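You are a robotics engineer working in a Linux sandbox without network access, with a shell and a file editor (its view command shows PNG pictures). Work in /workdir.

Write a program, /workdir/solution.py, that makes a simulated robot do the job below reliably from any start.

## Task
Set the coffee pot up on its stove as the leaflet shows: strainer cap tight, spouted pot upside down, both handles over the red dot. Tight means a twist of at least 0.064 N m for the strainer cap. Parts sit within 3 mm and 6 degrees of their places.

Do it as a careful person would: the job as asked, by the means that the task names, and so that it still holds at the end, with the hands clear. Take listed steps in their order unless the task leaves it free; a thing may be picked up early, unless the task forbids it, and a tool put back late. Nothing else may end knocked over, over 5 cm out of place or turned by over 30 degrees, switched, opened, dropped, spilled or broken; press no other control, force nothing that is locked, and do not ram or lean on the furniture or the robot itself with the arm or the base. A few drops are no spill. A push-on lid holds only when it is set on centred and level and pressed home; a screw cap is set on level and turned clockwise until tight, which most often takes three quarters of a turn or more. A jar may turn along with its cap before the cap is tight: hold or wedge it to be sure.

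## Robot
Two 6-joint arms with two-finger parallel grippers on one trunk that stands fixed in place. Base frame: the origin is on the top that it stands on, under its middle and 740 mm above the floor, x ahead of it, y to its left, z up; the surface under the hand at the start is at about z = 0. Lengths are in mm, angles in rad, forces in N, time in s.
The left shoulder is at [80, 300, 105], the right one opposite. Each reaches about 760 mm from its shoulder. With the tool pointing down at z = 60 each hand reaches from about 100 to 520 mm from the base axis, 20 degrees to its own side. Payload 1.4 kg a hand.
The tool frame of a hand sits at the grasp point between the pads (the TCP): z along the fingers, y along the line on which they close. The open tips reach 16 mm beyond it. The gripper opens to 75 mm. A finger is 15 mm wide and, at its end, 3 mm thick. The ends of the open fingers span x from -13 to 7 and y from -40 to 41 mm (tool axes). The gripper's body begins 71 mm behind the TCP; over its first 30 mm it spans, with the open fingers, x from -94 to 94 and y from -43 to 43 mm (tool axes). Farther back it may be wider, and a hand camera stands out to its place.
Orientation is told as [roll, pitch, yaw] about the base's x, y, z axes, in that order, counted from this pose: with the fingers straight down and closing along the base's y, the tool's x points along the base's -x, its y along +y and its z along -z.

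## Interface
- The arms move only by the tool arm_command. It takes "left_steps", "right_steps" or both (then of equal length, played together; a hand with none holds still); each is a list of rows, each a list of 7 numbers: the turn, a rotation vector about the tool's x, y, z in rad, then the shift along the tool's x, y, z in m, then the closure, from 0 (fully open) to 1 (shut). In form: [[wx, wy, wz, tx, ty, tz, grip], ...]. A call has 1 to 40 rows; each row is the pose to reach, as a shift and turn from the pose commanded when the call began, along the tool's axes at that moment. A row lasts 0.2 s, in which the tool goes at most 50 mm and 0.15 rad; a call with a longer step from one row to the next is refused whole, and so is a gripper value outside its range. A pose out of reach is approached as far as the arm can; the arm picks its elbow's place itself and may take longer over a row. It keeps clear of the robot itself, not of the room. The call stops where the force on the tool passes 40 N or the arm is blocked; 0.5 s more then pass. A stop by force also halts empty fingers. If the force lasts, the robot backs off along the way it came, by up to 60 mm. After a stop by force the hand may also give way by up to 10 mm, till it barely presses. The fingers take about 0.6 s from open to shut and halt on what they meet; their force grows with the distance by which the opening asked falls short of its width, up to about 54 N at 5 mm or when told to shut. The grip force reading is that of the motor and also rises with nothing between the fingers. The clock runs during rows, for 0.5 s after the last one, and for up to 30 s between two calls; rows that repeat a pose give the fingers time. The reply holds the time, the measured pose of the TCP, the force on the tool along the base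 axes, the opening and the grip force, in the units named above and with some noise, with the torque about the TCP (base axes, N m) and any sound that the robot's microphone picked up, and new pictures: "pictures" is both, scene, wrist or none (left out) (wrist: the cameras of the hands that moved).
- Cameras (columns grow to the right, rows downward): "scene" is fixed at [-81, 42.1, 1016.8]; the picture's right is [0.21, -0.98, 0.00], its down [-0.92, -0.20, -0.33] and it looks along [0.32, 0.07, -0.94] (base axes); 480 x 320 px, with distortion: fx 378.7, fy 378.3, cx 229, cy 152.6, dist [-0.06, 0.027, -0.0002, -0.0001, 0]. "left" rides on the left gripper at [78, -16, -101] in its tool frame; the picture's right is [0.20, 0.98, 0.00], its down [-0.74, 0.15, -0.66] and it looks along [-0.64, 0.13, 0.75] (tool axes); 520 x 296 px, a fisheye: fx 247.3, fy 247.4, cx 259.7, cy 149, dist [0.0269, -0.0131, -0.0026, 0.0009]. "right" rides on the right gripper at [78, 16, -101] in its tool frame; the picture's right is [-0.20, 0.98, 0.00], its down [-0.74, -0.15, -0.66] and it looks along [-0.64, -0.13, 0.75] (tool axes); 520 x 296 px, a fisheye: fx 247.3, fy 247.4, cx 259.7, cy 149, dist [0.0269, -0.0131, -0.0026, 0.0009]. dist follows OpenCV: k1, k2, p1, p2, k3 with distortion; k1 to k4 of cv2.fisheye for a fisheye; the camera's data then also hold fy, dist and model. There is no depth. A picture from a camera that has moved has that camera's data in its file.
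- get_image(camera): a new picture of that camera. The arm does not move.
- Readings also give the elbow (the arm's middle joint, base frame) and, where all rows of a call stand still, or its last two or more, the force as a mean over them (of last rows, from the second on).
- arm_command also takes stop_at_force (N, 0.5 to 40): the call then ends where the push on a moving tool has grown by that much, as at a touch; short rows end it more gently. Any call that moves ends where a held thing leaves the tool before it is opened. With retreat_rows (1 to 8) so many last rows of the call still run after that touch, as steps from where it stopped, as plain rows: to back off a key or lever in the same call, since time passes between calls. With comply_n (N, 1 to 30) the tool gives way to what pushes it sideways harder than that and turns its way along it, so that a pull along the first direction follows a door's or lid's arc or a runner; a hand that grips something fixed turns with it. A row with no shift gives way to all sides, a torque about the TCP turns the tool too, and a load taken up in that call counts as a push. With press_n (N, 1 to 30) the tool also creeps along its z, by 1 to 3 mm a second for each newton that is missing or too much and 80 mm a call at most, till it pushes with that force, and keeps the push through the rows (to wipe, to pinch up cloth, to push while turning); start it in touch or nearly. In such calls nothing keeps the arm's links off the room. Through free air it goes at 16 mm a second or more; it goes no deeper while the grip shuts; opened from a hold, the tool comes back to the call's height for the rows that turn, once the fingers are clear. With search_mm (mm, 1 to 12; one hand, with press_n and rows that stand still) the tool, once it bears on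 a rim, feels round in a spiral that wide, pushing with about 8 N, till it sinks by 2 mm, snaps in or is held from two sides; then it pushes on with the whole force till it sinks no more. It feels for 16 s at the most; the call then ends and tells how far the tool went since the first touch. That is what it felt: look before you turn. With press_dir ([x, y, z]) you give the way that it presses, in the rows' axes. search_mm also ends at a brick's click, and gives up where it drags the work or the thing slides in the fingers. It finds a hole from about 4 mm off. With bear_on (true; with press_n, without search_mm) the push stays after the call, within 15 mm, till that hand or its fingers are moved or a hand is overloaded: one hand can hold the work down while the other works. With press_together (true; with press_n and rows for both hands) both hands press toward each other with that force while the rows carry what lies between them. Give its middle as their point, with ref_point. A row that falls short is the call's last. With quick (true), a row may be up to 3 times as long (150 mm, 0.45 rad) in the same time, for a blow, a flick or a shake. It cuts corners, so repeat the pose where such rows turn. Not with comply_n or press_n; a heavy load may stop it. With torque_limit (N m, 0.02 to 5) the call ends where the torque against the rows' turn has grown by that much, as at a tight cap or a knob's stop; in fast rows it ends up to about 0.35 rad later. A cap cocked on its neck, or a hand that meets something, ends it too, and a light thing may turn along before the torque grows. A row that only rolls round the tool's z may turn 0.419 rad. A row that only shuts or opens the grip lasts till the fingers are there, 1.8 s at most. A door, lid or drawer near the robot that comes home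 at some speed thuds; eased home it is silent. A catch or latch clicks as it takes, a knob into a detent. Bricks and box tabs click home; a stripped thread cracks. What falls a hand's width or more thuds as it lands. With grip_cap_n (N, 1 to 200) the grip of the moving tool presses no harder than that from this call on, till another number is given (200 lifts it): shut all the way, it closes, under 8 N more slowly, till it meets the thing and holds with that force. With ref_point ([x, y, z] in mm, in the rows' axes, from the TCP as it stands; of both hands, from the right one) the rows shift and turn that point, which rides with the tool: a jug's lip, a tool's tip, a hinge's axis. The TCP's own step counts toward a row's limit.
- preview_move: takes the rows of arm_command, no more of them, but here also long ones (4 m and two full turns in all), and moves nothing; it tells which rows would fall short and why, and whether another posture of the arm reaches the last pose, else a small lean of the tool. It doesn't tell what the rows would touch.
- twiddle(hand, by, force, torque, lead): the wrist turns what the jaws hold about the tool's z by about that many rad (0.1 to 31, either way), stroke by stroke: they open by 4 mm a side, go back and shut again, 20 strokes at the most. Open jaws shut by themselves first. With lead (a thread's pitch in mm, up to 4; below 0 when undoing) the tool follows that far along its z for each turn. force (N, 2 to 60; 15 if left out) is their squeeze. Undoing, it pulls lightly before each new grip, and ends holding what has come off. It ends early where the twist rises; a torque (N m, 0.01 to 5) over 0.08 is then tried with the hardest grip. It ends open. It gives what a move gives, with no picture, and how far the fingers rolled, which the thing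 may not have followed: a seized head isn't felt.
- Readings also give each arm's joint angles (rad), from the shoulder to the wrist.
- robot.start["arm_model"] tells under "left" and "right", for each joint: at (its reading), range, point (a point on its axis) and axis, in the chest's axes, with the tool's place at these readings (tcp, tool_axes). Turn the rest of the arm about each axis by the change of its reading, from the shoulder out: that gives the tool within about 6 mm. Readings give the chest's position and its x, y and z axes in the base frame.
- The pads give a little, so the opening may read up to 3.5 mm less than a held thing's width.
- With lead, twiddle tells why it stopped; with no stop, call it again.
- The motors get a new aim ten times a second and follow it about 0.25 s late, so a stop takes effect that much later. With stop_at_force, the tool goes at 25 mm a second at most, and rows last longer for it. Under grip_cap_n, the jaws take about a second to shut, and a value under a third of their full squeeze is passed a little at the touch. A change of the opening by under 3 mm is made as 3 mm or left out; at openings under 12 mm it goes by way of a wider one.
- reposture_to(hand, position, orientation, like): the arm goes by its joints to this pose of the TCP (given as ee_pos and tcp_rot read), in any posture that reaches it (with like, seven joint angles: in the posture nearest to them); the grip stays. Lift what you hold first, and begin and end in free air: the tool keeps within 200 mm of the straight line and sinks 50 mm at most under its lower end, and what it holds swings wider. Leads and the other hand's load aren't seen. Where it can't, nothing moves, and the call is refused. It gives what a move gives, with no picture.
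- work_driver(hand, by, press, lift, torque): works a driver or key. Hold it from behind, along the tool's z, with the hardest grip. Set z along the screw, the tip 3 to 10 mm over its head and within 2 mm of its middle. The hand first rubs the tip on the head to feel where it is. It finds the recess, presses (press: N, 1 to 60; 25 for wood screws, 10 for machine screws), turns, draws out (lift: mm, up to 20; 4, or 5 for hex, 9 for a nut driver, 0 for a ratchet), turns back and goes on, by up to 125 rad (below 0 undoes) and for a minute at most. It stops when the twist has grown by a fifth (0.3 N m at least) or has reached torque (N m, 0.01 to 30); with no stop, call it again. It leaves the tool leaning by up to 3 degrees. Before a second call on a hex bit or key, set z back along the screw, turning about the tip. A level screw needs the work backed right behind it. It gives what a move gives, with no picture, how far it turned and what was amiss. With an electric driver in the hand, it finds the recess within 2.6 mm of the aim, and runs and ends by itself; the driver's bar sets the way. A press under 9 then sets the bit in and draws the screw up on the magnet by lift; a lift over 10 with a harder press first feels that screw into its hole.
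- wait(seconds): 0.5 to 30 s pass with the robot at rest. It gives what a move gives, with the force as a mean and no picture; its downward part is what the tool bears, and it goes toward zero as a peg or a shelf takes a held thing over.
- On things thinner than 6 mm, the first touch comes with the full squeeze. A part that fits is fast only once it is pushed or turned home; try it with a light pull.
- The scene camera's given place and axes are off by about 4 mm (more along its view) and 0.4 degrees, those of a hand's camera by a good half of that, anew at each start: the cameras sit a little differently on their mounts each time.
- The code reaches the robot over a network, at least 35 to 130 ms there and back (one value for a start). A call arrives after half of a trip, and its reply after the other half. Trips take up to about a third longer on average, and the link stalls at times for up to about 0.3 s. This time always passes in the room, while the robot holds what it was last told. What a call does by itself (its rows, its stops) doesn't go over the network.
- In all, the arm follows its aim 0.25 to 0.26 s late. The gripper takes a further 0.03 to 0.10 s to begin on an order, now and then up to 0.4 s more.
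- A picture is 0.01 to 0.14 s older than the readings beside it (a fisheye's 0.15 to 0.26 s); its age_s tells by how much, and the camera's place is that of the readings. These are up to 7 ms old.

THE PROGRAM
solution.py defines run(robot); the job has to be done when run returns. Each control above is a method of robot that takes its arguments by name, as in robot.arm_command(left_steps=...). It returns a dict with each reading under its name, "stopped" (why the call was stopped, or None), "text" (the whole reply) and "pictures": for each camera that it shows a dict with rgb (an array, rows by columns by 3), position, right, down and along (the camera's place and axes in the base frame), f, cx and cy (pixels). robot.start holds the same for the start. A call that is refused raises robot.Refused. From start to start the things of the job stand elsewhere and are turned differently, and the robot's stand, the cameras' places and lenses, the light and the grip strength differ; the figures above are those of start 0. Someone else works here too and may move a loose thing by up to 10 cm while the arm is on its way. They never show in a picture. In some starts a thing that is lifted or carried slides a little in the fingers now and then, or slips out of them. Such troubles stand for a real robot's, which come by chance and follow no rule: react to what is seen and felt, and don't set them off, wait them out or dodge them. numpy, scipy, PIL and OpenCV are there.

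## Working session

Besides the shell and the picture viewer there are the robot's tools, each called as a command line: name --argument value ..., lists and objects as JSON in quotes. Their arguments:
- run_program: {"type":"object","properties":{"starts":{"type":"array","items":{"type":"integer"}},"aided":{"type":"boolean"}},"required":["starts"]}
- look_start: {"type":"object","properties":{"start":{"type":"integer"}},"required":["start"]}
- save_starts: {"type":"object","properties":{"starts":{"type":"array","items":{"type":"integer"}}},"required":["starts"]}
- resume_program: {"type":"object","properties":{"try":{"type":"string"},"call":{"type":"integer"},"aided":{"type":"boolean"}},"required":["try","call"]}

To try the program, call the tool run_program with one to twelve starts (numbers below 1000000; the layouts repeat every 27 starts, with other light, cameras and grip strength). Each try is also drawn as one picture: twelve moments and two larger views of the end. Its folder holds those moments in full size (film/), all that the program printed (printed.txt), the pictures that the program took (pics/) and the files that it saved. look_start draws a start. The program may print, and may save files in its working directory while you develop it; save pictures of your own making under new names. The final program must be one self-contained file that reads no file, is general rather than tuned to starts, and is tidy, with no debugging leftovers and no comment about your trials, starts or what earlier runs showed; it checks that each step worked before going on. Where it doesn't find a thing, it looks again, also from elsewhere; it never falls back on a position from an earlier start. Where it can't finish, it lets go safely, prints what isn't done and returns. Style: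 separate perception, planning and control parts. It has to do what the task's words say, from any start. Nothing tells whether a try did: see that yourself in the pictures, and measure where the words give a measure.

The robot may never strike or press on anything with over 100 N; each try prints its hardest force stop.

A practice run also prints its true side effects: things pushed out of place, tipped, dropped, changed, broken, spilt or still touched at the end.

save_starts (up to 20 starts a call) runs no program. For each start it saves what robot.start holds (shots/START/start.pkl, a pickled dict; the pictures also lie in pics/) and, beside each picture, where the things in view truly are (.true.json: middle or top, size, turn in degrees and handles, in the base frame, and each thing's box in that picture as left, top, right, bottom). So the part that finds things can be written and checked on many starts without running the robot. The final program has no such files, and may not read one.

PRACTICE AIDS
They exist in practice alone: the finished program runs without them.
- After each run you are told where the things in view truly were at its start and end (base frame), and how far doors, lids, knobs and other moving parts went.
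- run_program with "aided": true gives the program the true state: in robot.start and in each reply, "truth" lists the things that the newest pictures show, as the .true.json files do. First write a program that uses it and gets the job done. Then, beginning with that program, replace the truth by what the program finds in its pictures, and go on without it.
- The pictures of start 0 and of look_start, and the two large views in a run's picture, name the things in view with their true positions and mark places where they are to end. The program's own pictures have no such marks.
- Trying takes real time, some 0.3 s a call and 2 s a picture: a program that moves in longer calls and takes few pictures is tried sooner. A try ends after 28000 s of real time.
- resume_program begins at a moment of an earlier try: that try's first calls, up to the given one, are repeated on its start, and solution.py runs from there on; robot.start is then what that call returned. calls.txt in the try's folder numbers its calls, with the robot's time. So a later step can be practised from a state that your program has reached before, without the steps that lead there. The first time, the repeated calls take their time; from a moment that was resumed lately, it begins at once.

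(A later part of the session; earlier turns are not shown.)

```bash
cd /workdir && cat src/8_job.py
```

```text
# ======================================================================================
# The job: finding everything
# ======================================================================================

class Survey:
    """Finds the things and sees each from close by, which also shows the arms' errors."""

    def __init__(self, crew):
        self.crew, self.eyes, self.world = crew, crew.eyes, crew.world
        self.search, self.strictness = Search(self.eyes), 1.0
        self.mottle = {}
        self.calibrated = set()

    def scan(self, picture, area, doubt):
        self.search.note(picture, self.eyes.scan(picture, area, doubt, self.strictness))

    def scan_scene(self, pictures=None):
        pictures = pictures or self.crew.robot.get_image(camera="scene")["pictures"]
        picture = self.eyes.prepare("scene", pictures["scene"])
        if self.eyes.leaflet is None:
            self.eyes.find_leaflet(picture)
        self.scan(picture, TABLE_AREA, 8)

    def scan_spot(self, spot):
        """Searches round a spot of the table with the camera of a hand."""
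        for hand in hands_near(spot):
            if self.crew.face(hand, spot, 25, distances=(190, 250, 140)):
                self.crew.look(hand)
                self.scan(self.crew.last_picture, (*(spot[:2] - 220), *(spot[:2] + 220)), 15)
                return

    def searches(self):
        """Searches from one place after another, and pauses after each."""
        for swing in (0.5, 1.2):
            for hand in HANDS:
                self.crew.park(hand, swing)
            self.scan_scene()
            yield
            self.scan_scene()
            yield
        for _ in range(12):
            self.scan_spot(self.search.next_spot())
            yield

    def calibrate(self, hand):
        """Looks at the stove from several sides."""
        if hand not in self.calibrated and "stove" in self.eyes.confirmed:
            self.calibrated.add(hand)
            for turn in (0, 1.2, -1.2):
                self.crew.view(hand, "stove", turn, 35)

    def sightings(self, name):
        """Looks at a thing from one side after another. Yields the hand whenever it is seen."""
        for hand in hands_near(self.world.pose_of(name)[:3, 3]):
            self.calibrate(hand)
            for turn in (-0.4, 0.8, -1.2):
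                if self.crew.view(hand, name, turn, 35 if name == "stove" else 25):
                    yield hand

    def confirm(self, name):
        """Sees a find twice in the same pose, or gives it up."""
        last, mottles = None, []
        for _ in self.sightings(name):
            place = self.world.pose_of(name)
            if name in CANS and self.world.is_loose(name) and is_upright(place):
                mottles.append(self.eyes.unevenness(self.crew.last_picture, name))
                self.mottle[name] = np.mean(mottles[-2:])
            if last is not None and is_alike(last, place, 20, 0.4):
                self.eyes.confirmed.add(name)
                self.eyes.fallen -= {name} if is_upright(place) else set()
                return
            last = place
        self.eyes.forget(name)

    def make_out_handle(self, name, doubt=np.inf):
        """Looks at a can until its handle is seen, and its turn from the stove's is known within a doubt."""
        for hand in self.sightings(name):
            if (self.eyes.finds_handle(hand, self.crew.last_picture, name)
                    and self.world.doubt(name, "stove")[5, 5] < doubt ** 2):
                return
        raise Missing(name)

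    def tell_cans_apart(self):
        are_standing = all(self.world.is_loose(name) and name not in self.eyes.fallen for name in CANS)
        if are_standing and self.mottle["pot"] > self.mottle["boiler"]:
            places = [self.world.pose_of(name) for name in CANS]
            for name, place in zip(CANS, places[::-1]):
                self.world.put(name, None, place, on_table(3, 0.25))
            self.mottle = dict(zip(CANS, sorted(self.mottle.values(), reverse=True)))

    def confirm_finds(self):
        """Sees to the stove first, by which the hands' cameras are set right."""
        finds = [name for name in self.world.things() if name not in self.eyes.confirmed]
        for name in sorted(finds, key=lambda name: (name != "stove", hands_near(self.world.pose_of(name)[:3, 3]))):
            if name in self.world.things():
                self.confirm(name)

    def complete(self):
        """Goes on until every thing is confirmed. After a search in vain, it accepts fainter signs."""
        searches = self.searches()
        while len(self.eyes.confirmed) < len(THINGS):
            if next(searches, True):
                self.strictness, self.eyes.mistakes = max(self.strictness - 0.15, 0.55), []
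                missing = ", ".join(name for name in THINGS if name not in self.eyes.confirmed)
                raise Trouble(f"could not find the {missing}")
            self.confirm_finds()
        self.search, self.strictness, self.eyes.mistakes = Search(self.eyes), 1.0, []
        self.tell_cans_apart()
        for hand in HANDS:
            self.calibrate(hand)


# ======================================================================================
# The job: handling the parts
# ======================================================================================

# How a part may move as it is gripped, and afterwards, along and about the tool's axes.
AT_THE_GRIP = np.array([0.4, 1.3, 0.3, 0.008, 0.005, 0.02])
IN_THE_FINGERS = np.array([0.15, 0.05, 0.15, 0.001, 0.004, 0.002])
RETRY_OFFSETS = [(0, 0), (0, 0), (1.3, 0), (-1.3, 0), (0, 1.3), (0, -1.3)]

# The boiler's handle nearly outweighs it: let go with the handle up, it would rock over the posts.
HANDLE_DIP = radians(2)


def descent(entry):
    """The heights of a part on its way down: close together where it may catch, the last under its seat."""
    last = -1.5
    heights = [height for height in (entry - 5, entry - 11) if height > last + 3]
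    return heights + list(np.linspace(entry - 11, last, int(max(entry - 11, 0) / 13) + 2)[1:])


class Handling:
    """Picks parts up, and sets them on the stove or on the table."""

    def __init__(self, crew, stack):
        self.crew, self.eyes, self.world, self.stack = crew, crew.eyes, crew.world, stack

    def is_holding(self, hand):
        name = self.world.held_by(hand)
        return name is not None and self.crew.arms[hand].opening > PARTS[name].width - 5

    def check_hold(self, hand):
        if not self.is_holding(hand):
            raise Trouble(f"the {self.world.held_by(hand)} is no longer in the fingers")

    def expect(self, hand, name):
        if not self.crew.sees(hand, name):
            raise Missing(name)

    def bring(self, name, setbacks):
        """Takes a part to its seat, or to a spot from which it can be taken there."""
        seat = self.stack.seat_of(name)
        transfer, is_direct = plan_transfer(TransferPlanner, self.eyes, name, setbacks, seat)
        turn = pose(rotation=rot_z(yaw_of(inverse(seat) @ transfer.goal)) @ rot_y(HANDLE_DIP * (name == "boiler")))
        is_seated, is_near = self.stack.is_seated(name), norm(self.stack.miss_of(name)[:3, 3]) < 10
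        self.take(name, transfer)
        if is_direct and is_near:
            self.seat(name, transfer.hand, turn, 2.5 if is_seated else min(PARTS[name].entry, 11) + 3)
            return
        self.lift(name, transfer.hand)
        checkpoint(self, name + " held", transfer=transfer, turn=turn)
        if is_direct:
            self.put_on(name, transfer.hand, turn)
        else:
            self.put_down(name, transfer.hand, transfer.goal)

    def stand_aside(self, name, setbacks):
        """Stands a part on a free spot of the table or, if it has fallen, turns it toward that."""
        transfer, _ = plan_transfer(AsidePlanner, self.eyes, name, setbacks)
        self.take(name, transfer)
        self.lift(name, transfer.hand)
        checkpoint(self, name + " held", transfer=transfer)
        self.put_down(name, transfer.hand, transfer.goal)

    # --- picking up

    def take(self, name, transfer):
        self.crew.park(other_hand(transfer.hand))
        if transfer.opening < FULL_OPENING:
            self.crew.arms[transfer.hand].set_opening(transfer.opening)
        self.reach_for(name, transfer.hand, transfer.hold)
        self.grip(name, transfer.hand)

    def watch(self, hand, name):
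        """Looks for a part that the hand is close to. Tells whether it was seen."""
        expected = self.world.pose_of(name)
        is_seen = self.crew.sees(hand, name)
        if not is_alike(expected, self.world.pose_of(name), 15, 0.35):
            raise Trouble(f"the {name} has been moved")
        return is_seen

    def reach_for(self, name, hand, hold):
        """Brings the open fingers round a part, looking on the way."""
        arm = self.crew.arms[hand]

        def grasp():
            return level(self.world.pose_of(name)) @ hold

        def check():
            if not self.watch(hand, name):
                raise Missing(name)

        top = max(solid.outline()[:, 2].max() for rider in self.world.with_riders(name)
                  for solid in self.eyes.solids_of(rider))
        just_above = top - carry(grasp(), OPEN_FINGERS[:, :3])[:, 2].min() + 15
        self.crew.travel(hand, backed_off(grasp(), TransferPlanner.HOVER), look=True)
        check()
        arm.go(backed_off(grasp(), just_above), CARRYING, look=True)
        check()
        arm.go(grasp(), look=True)
        check()
        self.home_in(hand, grasp, name)

    def home_in(self, hand, target, name):
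        arm = self.crew.arms[hand]
        for tolerance in (1.3, 1.5, 1.8, 2.2):
            if norm(arm.tool[:3, 3] - target()[:3, 3]) > tolerance:
                arm.go(target(), look=True)
                self.watch(hand, name)

    def grip(self, name, hand):
        arm, width = self.crew.arms[hand], PARTS[name].width
        self.world.hand_over(name, hand)
        arm.set_opening(width + 6, 2)
        arm.set_opening(width - 10, 4, pictures="wrist")
        self.world.loosen(name, AT_THE_GRIP)
        if abs(arm.opening - width) > 4.5:
            raise Trouble(f"the fingers did not close on the {name}")
        self.crew.look(hand, name)

    def lift(self, name, hand):
        """Lifts a part clear. One that slides in the fingers is put down again, for a better hold."""
        arm, place, gripped = self.crew.arms[hand], self.world.pose_of(name), self.world.value[name]
        is_on_stove = norm(self.stack.miss_of(name)[:2, 3]) < 30
        height = PARTS[name].entry + 10 - self.stack.miss_of(name)[2, 3] if is_on_stove else TransferPlanner.LIFT
        arm.go(raised(arm.tool, height), look=True)
        self.check_hold(hand)
        self.world.loosen(name, 2 * IN_THE_FINGERS)
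        is_seen = name in self.crew.look(hand, name)
        has_slid = not is_seen or norm((self.world.value[name] - gripped)[:3, 3]) > GRIP_DEPTH[name] / 2
        if has_slid and name not in self.eyes.fallen:
            if not is_on_stove:
                self.put_down(name, hand, level(place))
            raise Trouble(f"the {name} has slid in the fingers")

    # --- putting on the stove

    def tool_for(self, name, turn, height):
        """The pose of the tool that holds a part over its seat."""
        return raised(self.stack.seat_of(name), height) @ turn @ inverse(self.world.value[name])

    def look_at_work(self, name, hand):
        """Looks at a held part and its seat, which may have moved unless it is the basket. Returns what was seen."""
        self.check_hold(hand)
        return self.crew.look(hand, name, *{PARTS[name].base} - {"basket"})

    def watch_work(self, name, hand):
        """The same for a part that is close over its seat."""
        self.look_at_work(name, hand)
        if norm(self.stack.miss_of(name)[:2, 3]) > 20:
            raise Trouble(f"the {name} is no longer over its seat")

    def hover(self, name, hand, turn):
        """Brings a part over its seat, so high that it stays clear even if it has slid, and looks."""
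        space, entry = self.crew.space(hand), PARTS[name].entry
        tools = [self.tool_for(name, turn, entry + room) for room in np.linspace(min(GRIP_DEPTH[name] + 6, 30), 14, 5)]
        self.crew.travel(hand, next((tool for tool in tools if space.clearance(tool) > 3), tools[-1]), look=True)
        self.world.loosen(name, 2 * IN_THE_FINGERS)
        seen = self.look_at_work(name, hand)
        if name not in seen:
            raise Trouble(f"the {name} cannot be made out in the fingers")
        if not seen & set(self.world.with_riders("stove")):
            raise Missing("stove")

    def put_on(self, name, hand, turn):
        self.hover(name, hand, turn)
        if norm(self.stack.miss_of(name)[:2, 3]) > 15:
            self.hover(name, hand, turn)
        self.crew.arms[hand].go(self.tool_for(name, turn, PARTS[name].entry + 8), look=True)
        self.watch_work(name, hand)
        self.seat(name, hand, turn, PARTS[name].entry + 3)

    def seat(self, name, hand, turn, height):
        """Centres a held part at a height, lowers it, and lets go; tries again where it catches."""
        for count, offset in enumerate(RETRY_OFFSETS, 1):
            aim = turn @ pose((*offset, 0))
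            self.align(name, hand, aim, height)
            above = self.crew.arms[hand].tool
            # A cap that has caught the thread would take the basket with it, so it is never carried off.
            if self.lower(name, hand, aim, height) or (name == "cap" and count == len(RETRY_OFFSETS)):
                self.leave_on_stove(name, hand)
                return
            self.back_out(name, hand, above)
        raise Trouble(f"the {name} does not go onto its seat")

    def align(self, name, hand, aim, height):
        """Holds a part at a height over its seat, and corrects until it is centred."""
        for attempt in range(7):
            self.crew.arms[hand].go(self.tool_for(name, aim, height), is_free=height > PARTS[name].entry, look=True)
            self.watch_work(name, hand)
            miss = inverse(aim) @ self.stack.miss_of(name)
            if norm(miss[:2, 3]) < 0.6 + 0.15 * attempt and abs(yaw_of(miss)) < 0.015 and miss[2, 3] < height + 2.5:
                return

    def lower(self, name, hand, aim, start):
        """Lowers a part onto its seat in steps. Tells whether it got there."""
        for height in descent(min(start, PARTS[name].entry)):
            self.crew.arms[hand].go(self.tool_for(name, aim, height), is_free=False, look=True)
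            self.world.loosen(name, IN_THE_FINGERS)
            self.stack.nudge()
            self.watch_work(name, hand)
            miss = self.stack.miss_of(name)
            if miss[2, 3] > max(height, 0) + 4 or (height > 0 and self.stack.is_boiler_upset()):
                return False
        handle_dip = -miss[2, 0]
        return miss[2, 3] < PARTS[name].guided and (name != "boiler" or handle_dip > HANDLE_DIP / 4)

    def back_out(self, name, hand, above):
        """Goes up again by the way it came, and checks that the boiler still stands."""
        self.crew.arms[hand].go(above, is_free=False, look=True)
        self.stack.nudge(4)
        self.watch_work(name, hand)
        self.stack.settle()
        if self.stack.is_boiler_upset():
            raise Trouble("the boiler has been pushed off its seat")

    def leave_on_stove(self, name, hand):
        self.world.hand_over(name, PARTS[name].base)
        self.stack.nudge()
        self.let_go(name, hand)
        self.world.loosen(name, spread_of(1.0, 3, 0.04, 0.02))
        self.stack.settle(name)
        self.expect(hand, name)

    # --- putting down

    def put_down(self, name, hand, place):
        arm = self.crew.arms[hand]
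        self.crew.travel(hand, raised(place, TransferPlanner.LIFT) @ inverse(self.world.value[name]), look=True)
        self.check_hold(hand)
        self.world.loosen(name, 2 * IN_THE_FINGERS)
        self.crew.look(hand, name)
        for height in (16, 7, -2):
            target = raised(place, height) @ inverse(self.world.value[name])
            arm.go(target, is_free=False)
            if arm.tool[2, 3] > target[2, 3] + 5:
                break
        self.drop_from_mind(name, 3)
        self.let_go(name, hand)
        if name in self.eyes.fallen or not is_upright(place):
            self.eyes.lose(name)
        else:
            self.expect(hand, name)

    def drop_from_mind(self, name, doubt):
        """Takes a part to rest on the table, under where it was last."""
        place = self.world.pose_of(name)
        rest = resting(name, level(place)[:3, :3])
        self.world.put(name, None, pose(middle_of(name, place) * (1, 1, 0)) @ rest, on_table(doubt, 0.03 * doubt))

    def let_go(self, name, hand):
        """Opens the fingers and rises clear of the part. From a part that had fallen, they draw back first."""
        arm = self.crew.arms[hand]
        arm.set_opening(PARTS[name].width + 6, 4)
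        arm.set_opening(FULL_OPENING, 2)
        if name in self.eyes.fallen:
            arm.go(backed_off(arm.tool, 45))
        self.rise(hand)

    def rise(self, hand):
        """Goes straight up, as far as the arm can, until the fingers are over all that is near them."""
        arm, space = self.crew.arms[hand], self.crew.space(hand)
        tops = [solid.outline()[:, 2].max() for name in self.world.things() if name not in self.world.with_riders(hand)
                for solid in self.eyes.solids_of(name) if norm(solid.frame[:2, 3] - arm.tool[:2, 3]) < 70]
        heights = np.linspace(max(max(tops, default=0) + 12 - space.lowest_point(arm.tool), 5), 0, 8)
        height = next((height for height in heights if space.joints(raised(arm.tool, height)) is not None), 0)
        arm.go(raised(arm.tool, height), look=True)


# ======================================================================================
# The job: screwing the cap down
# ======================================================================================

THREAD_ANGLE = 2 * pi * THREAD_LENGTH / THREAD_PITCH
LONG_STEP, SHORT_STEP, LAST_BIT = 0.3, 0.08, 0.22
TIGHT = 0.1


class Screwing:
    """Turns the cap in strokes. Pressing down keeps basket and boiler from turning along.

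    Long strokes with a light press run the cap down the thread. Under the full press the fingers
    creep down the cap toward the basket, so it is drawn tight in a short stroke from a fresh grip,
    until the twist stands TIGHT (N m) above what the free thread and the joints' friction gave.
    """

    def __init__(self, handling):
        self.handling, self.crew, self.world, self.stack = handling, handling.crew, handling.world, handling.stack
        self.turned = 0.0
        self.free_twists = [0.06]

    def hold(self, stroke, angle):
        """The pose of the tool round the cap, at an angle from the stroke's start."""
        return pose(self.world.pose_of("cap")[:3, 3] + (0, 0, 0.7)) @ hold_on("cap", stroke.start - angle, stroke.lean)

    def tighten(self, setbacks):
        stroke = plan_stroke(self.crew.eyes, self.crew.nearest_hand("cap"), setbacks)
        hand, arm = stroke.hand, self.crew.arms[stroke.hand]
        self.turned = THREAD_ANGLE * self.stack.cap_sunk / THREAD_LENGTH
        self.crew.park(other_hand(hand))
        self.crew.travel(hand, raised(self.hold(stroke, 0), 25), look=True)
        self.look(hand)
        arm.go(self.hold(stroke, 0), look=True)
        for _ in range(int(1.5 * THREAD_ANGLE / stroke.span) + 7):
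            self.look(hand)
            self.grip(stroke)
            angle = self.run_down(stroke) if self.turned < THREAD_ANGLE - LAST_BIT - 0.1 else self.draw_tight(stroke)
            self.release(stroke)
            if self.stack.is_cap_tight:
                break
            arm.follow([self.hold(stroke, back) for back in np.linspace(angle, 0, 16)], CARRYING, look=True)
        self.handling.rise(hand)
        self.world.loosen("cap", spread_of(0, 2, 0, 0))
        self.look(hand)
        if not self.stack.is_cap_tight:
            raise Trouble("the cap does not come tight")

    def look(self, hand):
        """Checks the count of the turns against how far the cap is seen to have sunk."""
        self.handling.expect(hand, "cap")
        gap = self.stack.miss_of("cap")[2, 3]
        if abs(gap) > 1.4:
            self.stack.is_cap_tight = self.stack.is_cap_tight and gap < 0
            self.stack.cap_sunk = np.clip(self.stack.cap_sunk - gap, 0, THREAD_LENGTH)
            self.turned = THREAD_ANGLE * self.stack.cap_sunk / THREAD_LENGTH

    def grip(self, stroke):
        arm, width = self.crew.arms[stroke.hand], PARTS["cap"].width
        self.handling.home_in(stroke.hand, partial(self.hold, stroke, 0), "cap")
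        arm.set_opening(width + 6, 2)
        arm.set_opening(width - 10, 4)
        if abs(arm.opening - width) > 4.5:
            raise Trouble("the fingers did not close on the cap")

    def release(self, stroke):
        self.crew.arms[stroke.hand].relax()
        self.crew.arms[stroke.hand].set_opening(FULL_OPENING, 4)
        self.world.loosen("cap", spread_of(0.1, 0.6, 0.002, 0))
        self.world.loosen("boiler", spread_of(0.8, 0.1, 0.004, 0.05))

    def run_down(self, stroke):
        """One stroke along the free thread. Returns its angle."""
        span = min(stroke.span, THREAD_ANGLE - LAST_BIT - self.turned)
        steps = self.turn(stroke, np.linspace(0, span, int(span / LONG_STEP) + 2), LIGHT_PRESS)
        self.free_twists += [twist for angle, twist in steps if angle < SHORTEST_STROKE]
        return span

    def draw_tight(self, stroke):
        """One short stroke past the thread's end, at which the twist has to be high. Returns its angle."""
        angles, twists = zip(*self.turn(stroke, np.arange(0, SHORTEST_STROKE, SHORT_STEP), FULL_PRESS))
        # Half a turn beyond the thread's end, the basket can only have turned along with a tight cap.
        self.stack.is_cap_tight = (np.mean(twists[-3:]) > np.median(self.free_twists) + TIGHT
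                                   or self.turned > THREAD_ANGLE + pi)
        return angles[-1]

    def turn(self, stroke, angles, push):
        """Turns the gripped cap from angle to angle. Yields each with the twist there."""
        arm, axis = self.crew.arms[stroke.hand], pose(self.world.pose_of("cap")[:3, 3])
        gripped = inverse(axis) @ arm.tool
        for start, end in zip(angles, angles[1:]):
            twist = arm.press_along([axis @ upright(z=-THREAD_PITCH * angle / (2 * pi), yaw=-angle) @ gripped
                                     for angle in np.linspace(start, end, 2 + int((end - start) / 0.07))], push)
            self.count(end - start)
            yield end, twist

    def count(self, angle):
        self.turned += angle
        sunk = THREAD_LENGTH * min(self.turned / THREAD_ANGLE, 1)
        self.world.value["cap"][2, 3] -= sunk - self.stack.cap_sunk
        self.stack.cap_sunk = sunk


# ======================================================================================
# The job: its steps
# ======================================================================================

ATTEMPTS = 8

Step = namedtuple("Step", "words is_done do")


class Job:
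    def __init__(self, robot):
        self.crew = Crew(robot)
        self.world, self.eyes, self.stack = self.crew.world, self.crew.eyes, Stack(self.crew.world)
        self.survey, self.handling = Survey(self.crew), Handling(self.crew, self.stack)
        self.screwing = Screwing(self.handling)
        self.setbacks = 0
        self.straight = set()

    def place(self, name):
        """Brings a part until it is in place; the handles have to be the truer the fewer tries it took."""
        if name in CANS and self.world.is_loose(name):
            self.survey.make_out_handle(name)
        for degrees in (3, 3, 4, 4.5):
            if self.stack.is_in_place(name, degrees):
                return
            self.straight.discard(name)
            self.handling.bring(name, self.setbacks)
        if not self.stack.is_in_place(name, 5):
            raise Trouble(f"the {name} does not sit in its place")

    def is_cap_on(self):
        return self.stack.is_on("cap") and (self.stack.cap_sunk > 1 or self.stack.is_seated("cap"))

    def place_cap(self):
        self.stack.cap_sunk, self.stack.is_cap_tight = 0.0, False
        self.place("cap")

    def tighten_cap(self):
        self.straight.clear()
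        self.screwing.tighten(self.setbacks)

    def straighten(self, name):
        """Sees afresh where a can's handle points, and sets the can on anew if it is off."""
        self.world.loosen(name, spread_of(0, 0, 0, 0.04))
        self.survey.make_out_handle(name, radians(0.6))
        if self.stack.is_in_place(name, min(3 + self.setbacks / 2, 5)):
            self.straight.add(name)
        else:
            self.handling.bring(name, self.setbacks)

    def finish(self):
        """Straightens the pot. If the boiler has gone astray under it, the pot comes off again."""
        self.straighten("pot")
        is_astray = self.stack.off_axis() > 2.9 or self.stack.off_dot("boiler") > radians(5.3)
        if "pot" in self.straight and is_astray and self.setbacks < 3:
            self.handling.stand_aside("pot", self.setbacks)
            self.straight.clear()

    def toppled(self):
        return [name for name in PARTS if self.world.is_loose(name) and not is_upright(self.world.pose_of(name))]

    def right_toppled(self):
        name = self.toppled()[0]
        self.eyes.fallen.add(name)
        self.handling.stand_aside(name, self.setbacks // 2)

    def steps(self):
        def placing(words, name):
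            return Step(words, partial(self.stack.is_seated, name), partial(self.place, name))

        return [Step("every part upright", lambda: not self.toppled(), self.right_toppled),
                placing("the burner in its ring", "burner"),
                placing("the boiler on the posts", "boiler"),
                placing("the basket in the boiler", "basket"),
                Step("the cap on the basket", self.is_cap_on, self.place_cap),
                Step("the cap tight", lambda: self.stack.is_cap_tight, self.tighten_cap),
                Step("the boiler's handle over the dot", lambda: "boiler" in self.straight, partial(self.straighten, "boiler")),
                placing("the pot on top", "pot"),
                Step("the pot's handle over the dot", lambda: "pot" in self.straight, self.finish)]

    def open_steps(self):
        return [step for step in self.steps() if not step.is_done()]

    def free_hands(self):
        """Puts down what a hand holds, and brings both hands up from the things."""
        for hand, arm in self.crew.arms.items():
            name = self.world.held_by(hand)
            if name and self.handling.is_holding(hand):
                self.handling.rise(hand)
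                self.handling.put_down(name, hand, spot_for_held(self.eyes, hand))
            elif name:
                self.handling.drop_from_mind(name, 40)
                self.eyes.lose(name)
            if arm.closure > 0:
                arm.relax()
                arm.set_opening(FULL_OPENING, 4)
            if self.crew.space(hand).clearance(arm.tool) < ROUTE_MARGIN + 3:
                self.handling.rise(hand)

    def work(self):
        """Does the first step that is open, again and again. After a setback it first frees the
        hands and finds what is lost."""
        attempts = Counter()
        while self.open_steps() and max(attempts.values(), default=0) < ATTEMPTS:
            words = "looking"
            try:
                self.free_hands()
                self.survey.complete()
                for step in self.open_steps()[:1]:
                    words, self.setbacks = step.words, attempts[step.words]
                    checkpoint(self, words)
                    attempts[words] += 1
                    step.do()
                self.stack.settle()
            except Trouble as trouble:
                print("Setback:", trouble)
                attempts["looking"] += words == "looking"
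                if isinstance(trouble, Missing) and self.world.parent.get(trouble.name) not in HANDS:
                    self.eyes.lose(trouble.name)

    def run(self):
        self.survey.scan_scene(self.crew.robot.start["pictures"])
        self.work()
        if self.open_steps():
            print("Not done:", "; ".join(step.words for step in self.open_steps()))
        try:
            self.free_hands()
            for hand in HANDS:
                self.crew.park(hand)
        except Trouble as trouble:
            print("The hands may not be clear:", trouble)


def run(robot):
    Job(robot).run()
```

```bash
cd /workdir && cat src/1_geometry.py src/2_models.py
```

```text
"""Sets a flip coffee pot up on its spirit stove.

The order is the leaflet's: burner into the ring, boiler onto the posts, basket into the
boiler, strainer cap screwed tight, spouted pot upside down on top, handles over the dot.

Parts of the file: geometry, models, perception, planning, control, the job.
Lengths are in mm, angles in rad, forces in N. Poses are 4 x 4 matrices.
"""
import itertools
from collections import Counter, namedtuple
from functools import partial
from math import acos, asin, atan2, cos, hypot, pi, radians, sin

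import cv2
import numpy as np
from scipy.ndimage import gaussian_filter1d, maximum_filter1d
from scipy.spatial.transform import Rotation


class Trouble(Exception):
    """A step could not be done."""


class Missing(Trouble):
    """A thing is not seen where it should be."""

    def __init__(self, name):
        super().__init__(f"the {name} is not where it was")
        self.name = name


# ======================================================================================
# Geometry
# ======================================================================================

def rot_x(a):
    return np.array([[1, 0, 0], [0, cos(a), -sin(a)], [0, sin(a), cos(a)]])


def rot_y(a):
    return np.array([[cos(a), 0, sin(a)], [0, 1, 0], [-sin(a), 0, cos(a)]])


def rot_z(a):
    return np.array([[cos(a), -sin(a), 0], [sin(a), cos(a), 0], [0, 0, 1]])


def pose(position=(0, 0, 0), rotation=None):
    matrix = np.eye(4)
    matrix[:3, 3] = position
    if rotation is not None:
        matrix[:3, :3] = rotation
    return matrix


def upright(x=0.0, y=0.0, z=0.0, yaw=0.0):
    return pose((x, y, z), rot_z(yaw))


def raised(matrix, height):
    return pose((0, 0, height)) @ matrix


def inverse(matrix):
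    return pose(-matrix[:3, :3].T @ matrix[:3, 3], matrix[:3, :3].T)


def carry(matrix, points):
    return np.asarray(points, float) @ matrix[:3, :3].T + matrix[:3, 3]


def from_twist(twist):
    """The pose of a shift and a rotation vector."""
    return pose(twist[:3], cv2.Rodrigues(np.array(twist[3:], float))[0])


def to_twist(matrix):
    return np.concatenate([matrix[:3, 3], cv2.Rodrigues(matrix[:3, :3].copy())[0].ravel()])


def adjoint(matrix):
    """Takes small twists from a frame to the frame that it is given in."""
    result = np.kron(np.eye(2), matrix[:3, :3])
    result[:3, 3:] = np.cross(matrix[:3, 3], matrix[:3, :3].T).T
    return result


def covariance_in(matrix, covariance):
    """Takes the covariance of small twists from a frame to the frame that it is given in."""
    return adjoint(matrix) @ covariance @ adjoint(matrix).T


def yaw_of(matrix):
    return atan2(matrix[1, 0] - matrix[0, 1], matrix[0, 0] + matrix[1, 1])


def tilt_of(matrix):
    return acos(np.clip(matrix[2, 2], -1, 1))


def is_alike(one, other, shift, turn):
    twist = to_twist(inverse(one) @ other)
    return norm(twist[:3]) < shift and norm(twist[3:]) < turn


def wrap(angle):
    return (angle + pi) % (2 * pi) - pi


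def norm(vectors):
    return np.linalg.norm(vectors, axis=-1)


def unit(vectors):
    return vectors / (norm(vectors)[..., None] + 1e-12)


def ring(radius, z, count, x=0.0):
    angles = np.arange(count) * 2 * pi / count
    return np.column_stack([x + radius * np.cos(angles), radius * np.sin(angles), np.full(count, z)])


def lattice(xs, ys, zs):
    return np.array(list(itertools.product(xs, ys, zs)), float)


class Solid:
    """A box, or an upright cylinder, with its middle and half sizes."""

    def __init__(self, frame, half, is_round):
        self.frame, self.half, self.is_round = frame, np.array(half, float), is_round

    def placed(self, frame):
        return Solid(frame @ self.frame, self.half, self.is_round)

    def local(self, points):
        return (points - self.frame[:3, 3]) @ self.frame[:3, :3]

    def hides(self, points, eye, grow):
        """Which points the solid, grown on all sides, hides from the eye."""
        start = self.local(points)
        way = self.local(eye) - start + 1e-9
        half = self.half + grow
        low, high = (-half - start) / way, (half - start) / way
        enter, leave = np.minimum(low, high).max(-1), np.maximum(low, high).min(-1)
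        if self.is_round:
            a = (way[:, :2] ** 2).sum(1)
            b = (way[:, :2] * start[:, :2]).sum(1)
            root = np.sqrt(np.maximum(b * b - a * ((start[:, :2] ** 2).sum(1) - half[0] ** 2), 0))
            enter, leave = np.maximum(enter, (-b - root) / a), np.minimum(leave, (-b + root) / a)
        return (enter < leave) & (leave > 0) & (enter < 1)

    def outline(self):
        """Points along the edges."""
        x, y, z = self.half
        if self.is_round:
            return carry(self.frame, np.vstack([ring(x, h, 12) for h in (-z, 0, z)]))
        return carry(self.frame, lattice((-x, 0, x), (-y, y), (-z, z)))


class SolidSet:
    """Many solids, for quick distances."""

    def __init__(self, solids):
        self.frames = np.array([solid.frame for solid in solids])
        self.halves = np.array([solid.half for solid in solids])
        self.is_round = np.array([solid.is_round for solid in solids])

    def distances(self, points):
        """From each solid (rows) to each point (columns); below zero inside."""
        local = np.abs((points - self.frames[:, None, :3, 3]) @ self.frames[:, :3, :3])
        local[self.is_round, :, 0] = norm(local[self.is_round, :, :2])
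        local[self.is_round, :, 1] = 0
        beyond = local - self.halves[:, None]
        return norm(np.maximum(beyond, 0)) + np.minimum(beyond.max(-1), 0)


def cylinder(radius, bottom, top):
    return Solid(pose((0, 0, (bottom + top) / 2)), (radius, radius, (top - bottom) / 2), True)


def box(low, high):
    low, high = np.array(low, float), np.array(high, float)
    return Solid(pose((low + high) / 2), (high - low) / 2, False)


# ======================================================================================
# Models: the robot
# ======================================================================================

HANDS = ("left", "right")
MIRROR = {"left": -1, "right": 1}
FOOT = {"left": np.array([60.0, 300.0, 0.0]), "right": np.array([60.0, -300.0, 0.0])}
SHOULDER_OUT, SHOULDER_UP, UPPER_ARM, WRIST_DROP = 20.0, 105.0, 264.0, 74.0
FOREARM, ELBOW_CRANK = hypot(245, 60), atan2(60, 245)
WRIST_IN_TOOL = np.array([-44.0, 0.0, -166.3])
MOVING_JOINTS = [0, 1, 3, 4, 5, 6]
JOINT_LOW = np.array([-2.583, -1.535, ELBOW_CRANK + 0.13, -1.535, 0.035, -2.059])
JOINT_HIGH = np.array([3.019, 2.059, 3.054, 1.535, 3.106, 2.059])
JOINT_STIFFNESS = np.array([80.0, 80.0, 80.0, 10.0, 10.0, 10.0])
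DOWN = np.diag([-1.0, 1.0, -1.0])
FULL_OPENING = 75.0
CAMERA_IN_TOOL = {
    hand: pose((78.2, 16.1 * m, -99.8), rot_z(m * 0.2049) @ rot_y(-0.7163) @ rot_z(pi / 2))
    for hand, m in MIRROR.items()}

# A finger from its end back: z, the x of its two edges, and its thickness (tool axes).
FINGER_PROFILE = np.array([[15.5, -4, 6.5, 3], [0, -19, 8, 6], [-20, -38, 9, 10],
                           [-40, -62, 10, 19], [-58, -98, 10, 27], [-80, -98, 10, 27]])


def arm_chain(hand, q):
    """The tool's pose, and a point on each joint's axis with the axes."""
    m = MIRROR[hand]
    swing = rot_z(m * q[0])
    out, side, up = swing.T
    shoulder = FOOT[hand] + SHOULDER_OUT * out + SHOULDER_UP * up
    elbow = shoulder + UPPER_ARM * (sin(q[1]) * out + cos(q[1]) * up)
    slope = q[1] + q[2] - ELBOW_CRANK
    knuckle = elbow + FOREARM * (sin(slope) * out + cos(slope) * up)
    pitched = swing @ rot_y(q[1] + q[2] + q[3] - pi)
    wrist = knuckle - WRIST_DROP * pitched[:, 2]
    turned = pitched @ rot_x(-m * (q[4] - pi / 2)) @ rot_z(-m * q[5])
    tool = pose(wrist - turned @ DOWN @ WRIST_IN_TOOL, turned @ DOWN)
    points = np.array([FOOT[hand], shoulder, elbow, knuckle, wrist, wrist])
    axes = np.array([m * up, side, side, side, -m * pitched[:, 0], -m * turned[:, 2]])
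    return tool, points, axes


def tool_pose(hand, q):
    return arm_chain(hand, q)[0]


def jacobian(hand, q):
    tool, points, axes = arm_chain(hand, q)
    return np.vstack([np.cross(axes, tool[:3, 3] - points).T, axes.T])


def joints_for(hand, tool):
    """The joint angles, elbow up, for a pose of the tool. Beyond the arm's length, the elbow is out of range."""
    m = MIRROR[hand]
    x, y, z = carry(tool, WRIST_IN_TOOL) - FOOT[hand]
    swing = atan2(y, x)
    rest = rot_z(-swing) @ tool[:3, :3] @ DOWN
    pitch = atan2(rest[0, 2], rest[2, 2])
    out = hypot(x, y) - SHOULDER_OUT + WRIST_DROP * sin(pitch)
    up = z - SHOULDER_UP + WRIST_DROP * cos(pitch)
    cosine = max(min((out ** 2 + up ** 2 - UPPER_ARM ** 2 - FOREARM ** 2) / (2 * UPPER_ARM * FOREARM), 1), -1)
    bend = acos(cosine)
    lift = atan2(out, up) - atan2(FOREARM * sin(bend), UPPER_ARM + FOREARM * cosine)
    elbow = bend + ELBOW_CRANK
    return np.array([m * swing, lift, elbow, pitch + pi - lift - elbow,
                     pi / 2 + m * asin(rest[1, 2]), -m * atan2(rest[1, 0], rest[1, 1])])


def finger_balls(opening):
    """Balls (x, y, z, radius) that fill both fingers, in the tool frame."""
    balls = []
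    for z in (14, 10, 5, 0, -6, -12, -20, -29, -40, -55, -70):
        back, front, thick = (np.interp(-z, -FINGER_PROFILE[:, 0], FINGER_PROFILE[:, k])
                              for k in (1, 2, 3))
        radius = thick / 2
        for x in np.linspace(back + radius, front - radius, 3 if z > -10 else 5):
            balls += [(x, side * (opening / 2 + radius), z, radius) for side in (-1, 1)]
    return np.array(balls)


def palm_balls(hand):
    """Balls round the gripper's body and its camera, in the tool frame."""
    y = CAMERA_IN_TOOL[hand][1, 3]
    return np.array([(x, side, -96, 27) for x in (-12, -45, -78) for side in (-30, 0, 30)]
                    + [(-44, 0, -135, 36), (15, y / 2, -122, 14), (45, y, -122, 14), (84, y, -109, 24)])


def link_balls(points, axes, m):
    """Balls along the upper arm (the first six), the forearm and the wrist."""
    _, shoulder, elbow, knuckle, wrist, _ = points
    crank = elbow + 0.18 * (knuckle - elbow) + 40 * np.cross(unit(knuckle - elbow), axes[1])
    centres = np.vstack([np.linspace(shoulder, elbow, 6), elbow, np.linspace(crank, knuckle, 6),
                         wrist, wrist - m * 55 * axes[4]])
    return np.column_stack([centres, [44] * 6 + [54, 46, 38, 36, 36, 38, 46, 38, 40]])


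def arm_balls(hand, q, fingers, tool=None):
    """Balls round a whole arm: 15 for its links, then the hand's."""
    read_tool, points, axes = arm_chain(hand, q)
    balls = np.vstack([palm_balls(hand), fingers])
    balls[:, :3] = carry(read_tool if tool is None else tool, balls[:, :3])
    return np.vstack([link_balls(points, axes, MIRROR[hand]), balls])


MAST = [cylinder(52, 0, 40), cylinder(36, 0, 130), box((-180, -60, 590), (-90, 60, 730)),
        cylinder(20, 0, 520).placed(pose((0, 0, 100), rot_y(-0.335)))]
ARM_STANDS = [solid.placed(pose(FOOT[hand])) for hand in HANDS
              for solid in (box((-38, -102, 0), (38, 102, 20)), cylinder(50, 0, 110))]
MAST_SET, OPEN_FINGERS = SolidSet(MAST), finger_balls(FULL_OPENING)
STAND_BOUNDS = SolidSet([solid.placed(pose(FOOT[hand])) for hand in HANDS
                         for solid in (box((-29, -99, 0), (29, 99, 48)), cylinder(52, 0, 118))])


def ball_gap(some, others):
    return (norm(some[:, None, :3] - others[:, :3]) - some[:, None, 3] - others[:, 3]).min()


def body_gap(hand, q):
    """The gap between an arm and the robot as the robot reckons it; it follows no command without one."""
    balls = arm_balls(hand, q, OPEN_FINGERS)
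    return min((MAST_SET.distances(balls[2:, :3]) - balls[2:, 3]).min(),
               (STAND_BOUNDS.distances(balls[13:, :3]) - balls[13:, 3]).min(), ball_gap(balls[:7], balls[13:]))


def press_offset(hand, q, push):
    """The offset of the commands that makes the soft joints press straight down with a force."""
    return -push * jacobian(hand, q)[2] / 1000 / JOINT_STIFFNESS


def is_in_range(q, margin=0.0):
    return (q > JOINT_LOW + margin).all() and (q < JOINT_HIGH - margin).all()


# ======================================================================================
# Models: the things
# ======================================================================================
# A thing's frame lies on its axis at its foot; x points to the handle or to the red dot.

BRIGHTNESS, WARMTH, REDNESS, BLUE = range(4)
FALL, DARK_LINE, RISE, END_OF_SMOOTH = -1, 0, 1, 2

# An outline to fit: points with their outward directions and tangents, the picture channel
# it shows in, what that channel does on the way out, from which side it can be used, and how
# far it seems shifted toward the eye, as the edge of a rounded, mirroring rim does.
Edge = namedtuple("Edge", "points outward tangent channel look side drift")

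# solids: its shape. edges: for the exact fit. patches: (material, points) for the search.
Thing = namedtuple("Thing", "height has_yaw solids edges patches")


def round_edge(radius, z, channel, look, side="all", drift=0.0, x=0.0, count=48, end=1):
    """A rim that shows from above the thing or, with end -1, from under it."""
    outward = ring(1, 0, count)
    return Edge(ring(radius, z, count, x), outward, np.cross((0, 0, end), outward), channel, look, side, drift)


def straight_edge(start, end, outward, channel, look, side="all", count=20):
    points = np.linspace(start, end, count + 2)[1:-1]
    return Edge(points, np.tile(outward, (count, 1)), np.tile(unit(points[1] - points[0]), (count, 1)),
                channel, look, side, 0.0)


def sides(radius, start, end, channel, side="rod", count=12):
    """The two lines that bound a rod, from wherever it is seen."""
    return [straight_edge(start, end, (0, radius * sign, 0), channel, RISE, side, count) for sign in (-1, 1)]


def arch(rest, radius, z, end):
    """The upper half of a rim of a lying part; the lower half mirrors the table, and does not show."""
    outward = ring(1, 0, 64)
    outward = outward[outward @ rest[2, :3] > 0.3]
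    return Edge(radius * outward + (0, 0, z), outward + (0, 0, end), np.cross((0, 0, 1), outward), WARMTH, RISE, "arch", 0.0)


def board_edges(z, side):
    corners = [(-54.6, -52.1, z), (98.4, -52.1, z), (98.4, 52.1, z), (-54.6, 52.1, z)]
    outward = [(0, -1, 0), (1, 0, 0), (0, 1, 0), (-1, 0, 0)]
    return [straight_edge(corners[k], corners[(k + 1) % 4], outward[k], BRIGHTNESS, RISE, side)
            for k in range(4)]


def can(handle_z, rims, extra=()):
    """The boiler and the pot: a metal can with a black handle."""
    return Thing(
        60, True,
        [cylinder(28, 0, 60), cylinder(7, 28, 88).placed(pose((0, 0, handle_z), rot_y(pi / 2))), *extra],
        rims + sides(7.0, (47, 0, handle_z), (86, 0, handle_z), BRIGHTNESS),
        [("metal", np.vstack([ring(21, 60, 10), ring(9, 60, 4)])),
         ("wood", ring(39, 60, 14)[1:]),
         ("black", lattice((52, 62, 72, 82), [0], [handle_z])),
         ("wood", np.vstack([lattice((60, 80), (-17, 17), [handle_z]), (100, 0, handle_z)]))])


HANDLE_HEIGHT = {"boiler": 43.7, "pot": 15.4}
CANS = tuple(HANDLE_HEIGHT)
THINGS = {
    "stove": Thing(
        67, True,
        [box((-55, -52, 0), (98, 52, 14))]
        + [box((27, -2, 14), (39, 2, 67)).placed(upright(yaw=pi / 4 + k * pi / 2)) for k in range(4)],
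        board_edges(14, "far") + board_edges(2.0, "near")
        + [round_edge(27.2, 21.3, BRIGHTNESS, FALL, "far"), round_edge(23.95, 21.4, BRIGHTNESS, RISE, "near"),
           round_edge(7.05, 15.2, REDNESS, FALL, x=80.7, count=20)],
        [("brown", np.vstack([lattice((-46, 0, 44, 66, 90), (-43, 43), [14]),
                              lattice((-46, 44, 60), (-12, 12), [14])])),
         ("red", ring(2, 14, 3, 80.7)),
         ("wood", np.vstack([lattice((-40, 0, 40, 80), (-68, 68), [7]),
                             lattice((-71, 114), (-30, 30), [7])]))]),
    "burner": Thing(
        24, False, [cylinder(22, 0, 17), cylinder(17, 0, 24)],
        [round_edge(10.95, 24.7, WARMTH, RISE, drift=1.5, count=32), round_edge(21.75, 0.4, WARMTH, FALL, "foot")],
        [("metal", ring(4, 24, 4)), ("brass", ring(18, 21, 10)), ("wood", ring(38, 14, 10))]),
    "boiler": can(HANDLE_HEIGHT["boiler"], [round_edge(27.9, 59.9, WARMTH, RISE, drift=0.55, count=64),
                                            round_edge(28.0, 0, BRIGHTNESS, END_OF_SMOOTH, "foot", count=64)]),
    "basket": Thing(
        68, False, [cylinder(26, 0, 50), cylinder(28, 49, 53), cylinder(23.5, 50, 68)],
        [round_edge(21.05, 68.7, BRIGHTNESS, RISE, drift=1.3), round_edge(28.1, 52.6, WARMTH, RISE, "near"),
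         round_edge(24.45, 58.5, BRIGHTNESS, DARK_LINE, "near"), round_edge(25.05, 0.5, WARMTH, FALL, "foot")],
        [("brown", np.vstack([ring(14, 66, 8), ring(5, 66, 3)])), ("thin metal", ring(24.5, 64, 12)),
         ("wood", ring(43, 58, 12))]),
    "cap": Thing(
        13, False, [cylinder(25.4, 0, 12.5)],
        [round_edge(25.1, 13.2, WARMTH, RISE, drift=4.0, count=64), round_edge(25.4, 0, WARMTH, FALL, "foot"),
         round_edge(3.8, 13.7, BRIGHTNESS, DARK_LINE, "close", drift=1.9, count=12),
         round_edge(11.9, 13.7, BRIGHTNESS, DARK_LINE, "close", drift=1.9, count=32)],
        [("bright metal", ring(21, 13, 10)), ("metal", ring(10, 13, 6)), ("wood", ring(33, 12, 12))]),
    "pot": can(HANDLE_HEIGHT["pot"], [round_edge(28.0, 59.7, WARMTH, RISE, drift=3.3, count=64),
                                      round_edge(27.7, -1.5, WARMTH, FALL, "foot")],
               [box((-59, -5, 14), (-28, 5, 56))]),
}

# A way in which a thing rests on the table: its pose over the spot, and what shows of it then.
Posture = namedtuple("Posture", "rest edges patches")


def resting(name, rotation):
    """The pose of a thing, turned so, with its middle over the origin and its lowest point on the table."""
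    turned = pose(rotation=rotation) @ upright(z=-THINGS[name].height / 2)
    return raised(turned, -min(solid.placed(turned).outline()[:, 2].min() for solid in THINGS[name].solids))


def lying_can(name, mouth, side):
    """A can on its side, with the end of its handle on the table. Its mouth is its lower (-1) or upper end."""
    z, rest = HANDLE_HEIGHT[name], resting(name, rot_y(0.235) @ rot_x(side * pi / 2))
    return Posture(
        rest,
        [arch(rest, 27.8, 0, -1), arch(rest, 27.8, 60, 1), round_edge(27.6, 30 + 30 * mouth, WARMTH, RISE, "far", end=mouth),
         *sides(28, (0, 0, 0), (0, 0, 60), WARMTH, "flank"), *sides(5.9, (47, 0, z), (86, 0, z), WARMTH, "flank")],
        [("metal", lattice((-10, 0, 10), [0], (16, 30, 44))), ("black", lattice((52, 62, 72, 82), [0], [z])),
         ("wood", np.vstack([lattice((60, 80), [0], (z - 17, z + 17)), lattice((-15, 15), [0], (-20, 80))]))])


def lying_basket(tilt):
    rest = resting("basket", rot_x(tilt))
    return Posture(
        rest,
        [arch(rest, 25, 0, -1), arch(rest, 22.7, 68, 1), round_edge(24.6, 0, WARMTH, RISE, "far", end=-1),
         round_edge(21.3, 68.4, BRIGHTNESS, RISE, "near"), round_edge(22.3, 68, WARMTH, RISE, "far"),
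         round_edge(25.3, 50, BRIGHTNESS, DARK_LINE, "near", end=-1), *sides(25.2, (0, 0, 0), (0, 0, 48), WARMTH, "flank")],
        [("metal", lattice((-9, 0, 9), [0], (12, 25, 38, 50))),
         ("wood", np.vstack([lattice((-42, 42), [0], (8, 34, 60)), lattice((-12, 12), [0], (-18, 86))]))])


POSTURES = {name: [Posture(np.eye(4), thing.edges, thing.patches)] for name, thing in THINGS.items()}
POSTURES["boiler"] += [POSTURES["boiler"][0]._replace(rest=resting("boiler", rot_y(radians(32)))),
                       lying_can("boiler", 1, -1), lying_can("boiler", 1, 1)]
POSTURES["pot"] += [lying_can("pot", -1, -1), lying_can("pot", -1, 1)]
POSTURES["basket"] += [
    lying_basket(radians(87)), lying_basket(radians(111)),
    Posture(resting("basket", rot_x(pi)),
            [round_edge(25, 0, WARMTH, RISE, end=-1), round_edge(28.1, 49.5, WARMTH, RISE, "near", end=-1)],
            [("metal", np.vstack([ring(17, 0, 8), ring(6, 0, 3)])), ("wood", ring(37, 0, 12))])]


def middle_of(name, place):
    return carry(place, (0, 0, THINGS[name].height / 2))


def is_upright(place):
    return tilt_of(place) < 0.2


def is_lying(place):
    return abs(place[2, 2]) < 0.7


def posture_of(name, place):
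    return max(POSTURES[name], key=lambda posture: posture.rest[2, :3] @ place[2, :3])


# The leaflet leans back from its foot at y = -96; the wall is behind it.
LEAFLET_FACE = pose((0, -96, 0), rot_x(radians(60)))
LEAFLET_SOLIDS = [box((-212, 0, -12), (212, 308, 0)).placed(LEAFLET_FACE),
                  box((-212, -20, 0), (212, 98, 130)), box((-212, 50, 0), (212, 98, 265))]
WALL, WALL_BEHIND_LEAFLET = box((-1500, 0, 0), (1500, 900, 900)), 115
LEAFLET_PATCHES = [
    ("bright metal", carry(LEAFLET_FACE, np.vstack([lattice(range(-190, 200, 38), [12], [0]),
                                                    lattice((-196, 196), (30, 130, 170, 280), [0]),
                                                    lattice((-100, 2, 100), (50, 110, 200), [0])]))),
    ("brown", carry(LEAFLET_FACE, [(-140, 190, 0), (-160, 194, 0), (65, 45, 0), (180, 52, 0),
                                   (125, 50, 0), (175, 90, 0), (125, 92, 0)])),
    ("wood", np.vstack([lattice(range(-200, 201, 50), [-112], [0]), lattice((-232, 232), [-90], [0])]))]

# How a part goes on: what carries it, its seat above that thing's foot, its play there, and the
# heights above the seat at which it first meets that thing and from which it finds its own way.
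# How it is held: its width, the height of the finger ends above its foot, how far behind them its
# axis passes, and the best lean of the hand.
Part = namedtuple("Part", "base seat play entry guided width tip_height depth lean")
PARTS = {
    "burner": Part("stove", 16, 1.2, 51, 4.0, 44, 12.5, 2, 0.38),
    "boiler": Part("stove", 56, 1.2, 11, 4.0, 56, 32, 10, 0.1),
    "basket": Part("boiler", 10, 0.5, 50, 3.0, 48, 57, 5, 0.1),
    "cap": Part("basket", 64.2, 0.3, 4, 2.3, 51, 3.5, 5, 0.1),
    "pot": Part("basket", 53, 0.8, 18, 3.0, 56, 30, 10, 0.1),
}
GRIP_DEPTH = {name: THINGS[name].height - part.tip_height for name, part in PARTS.items()}
THREAD_PITCH, THREAD_LENGTH = 3.0, 6.0

# Pressed down this hard, the basket does not turn along: while the cap runs free, and till it is tight.
LIGHT_PRESS, FULL_PRESS = 16.0, 27.0
```

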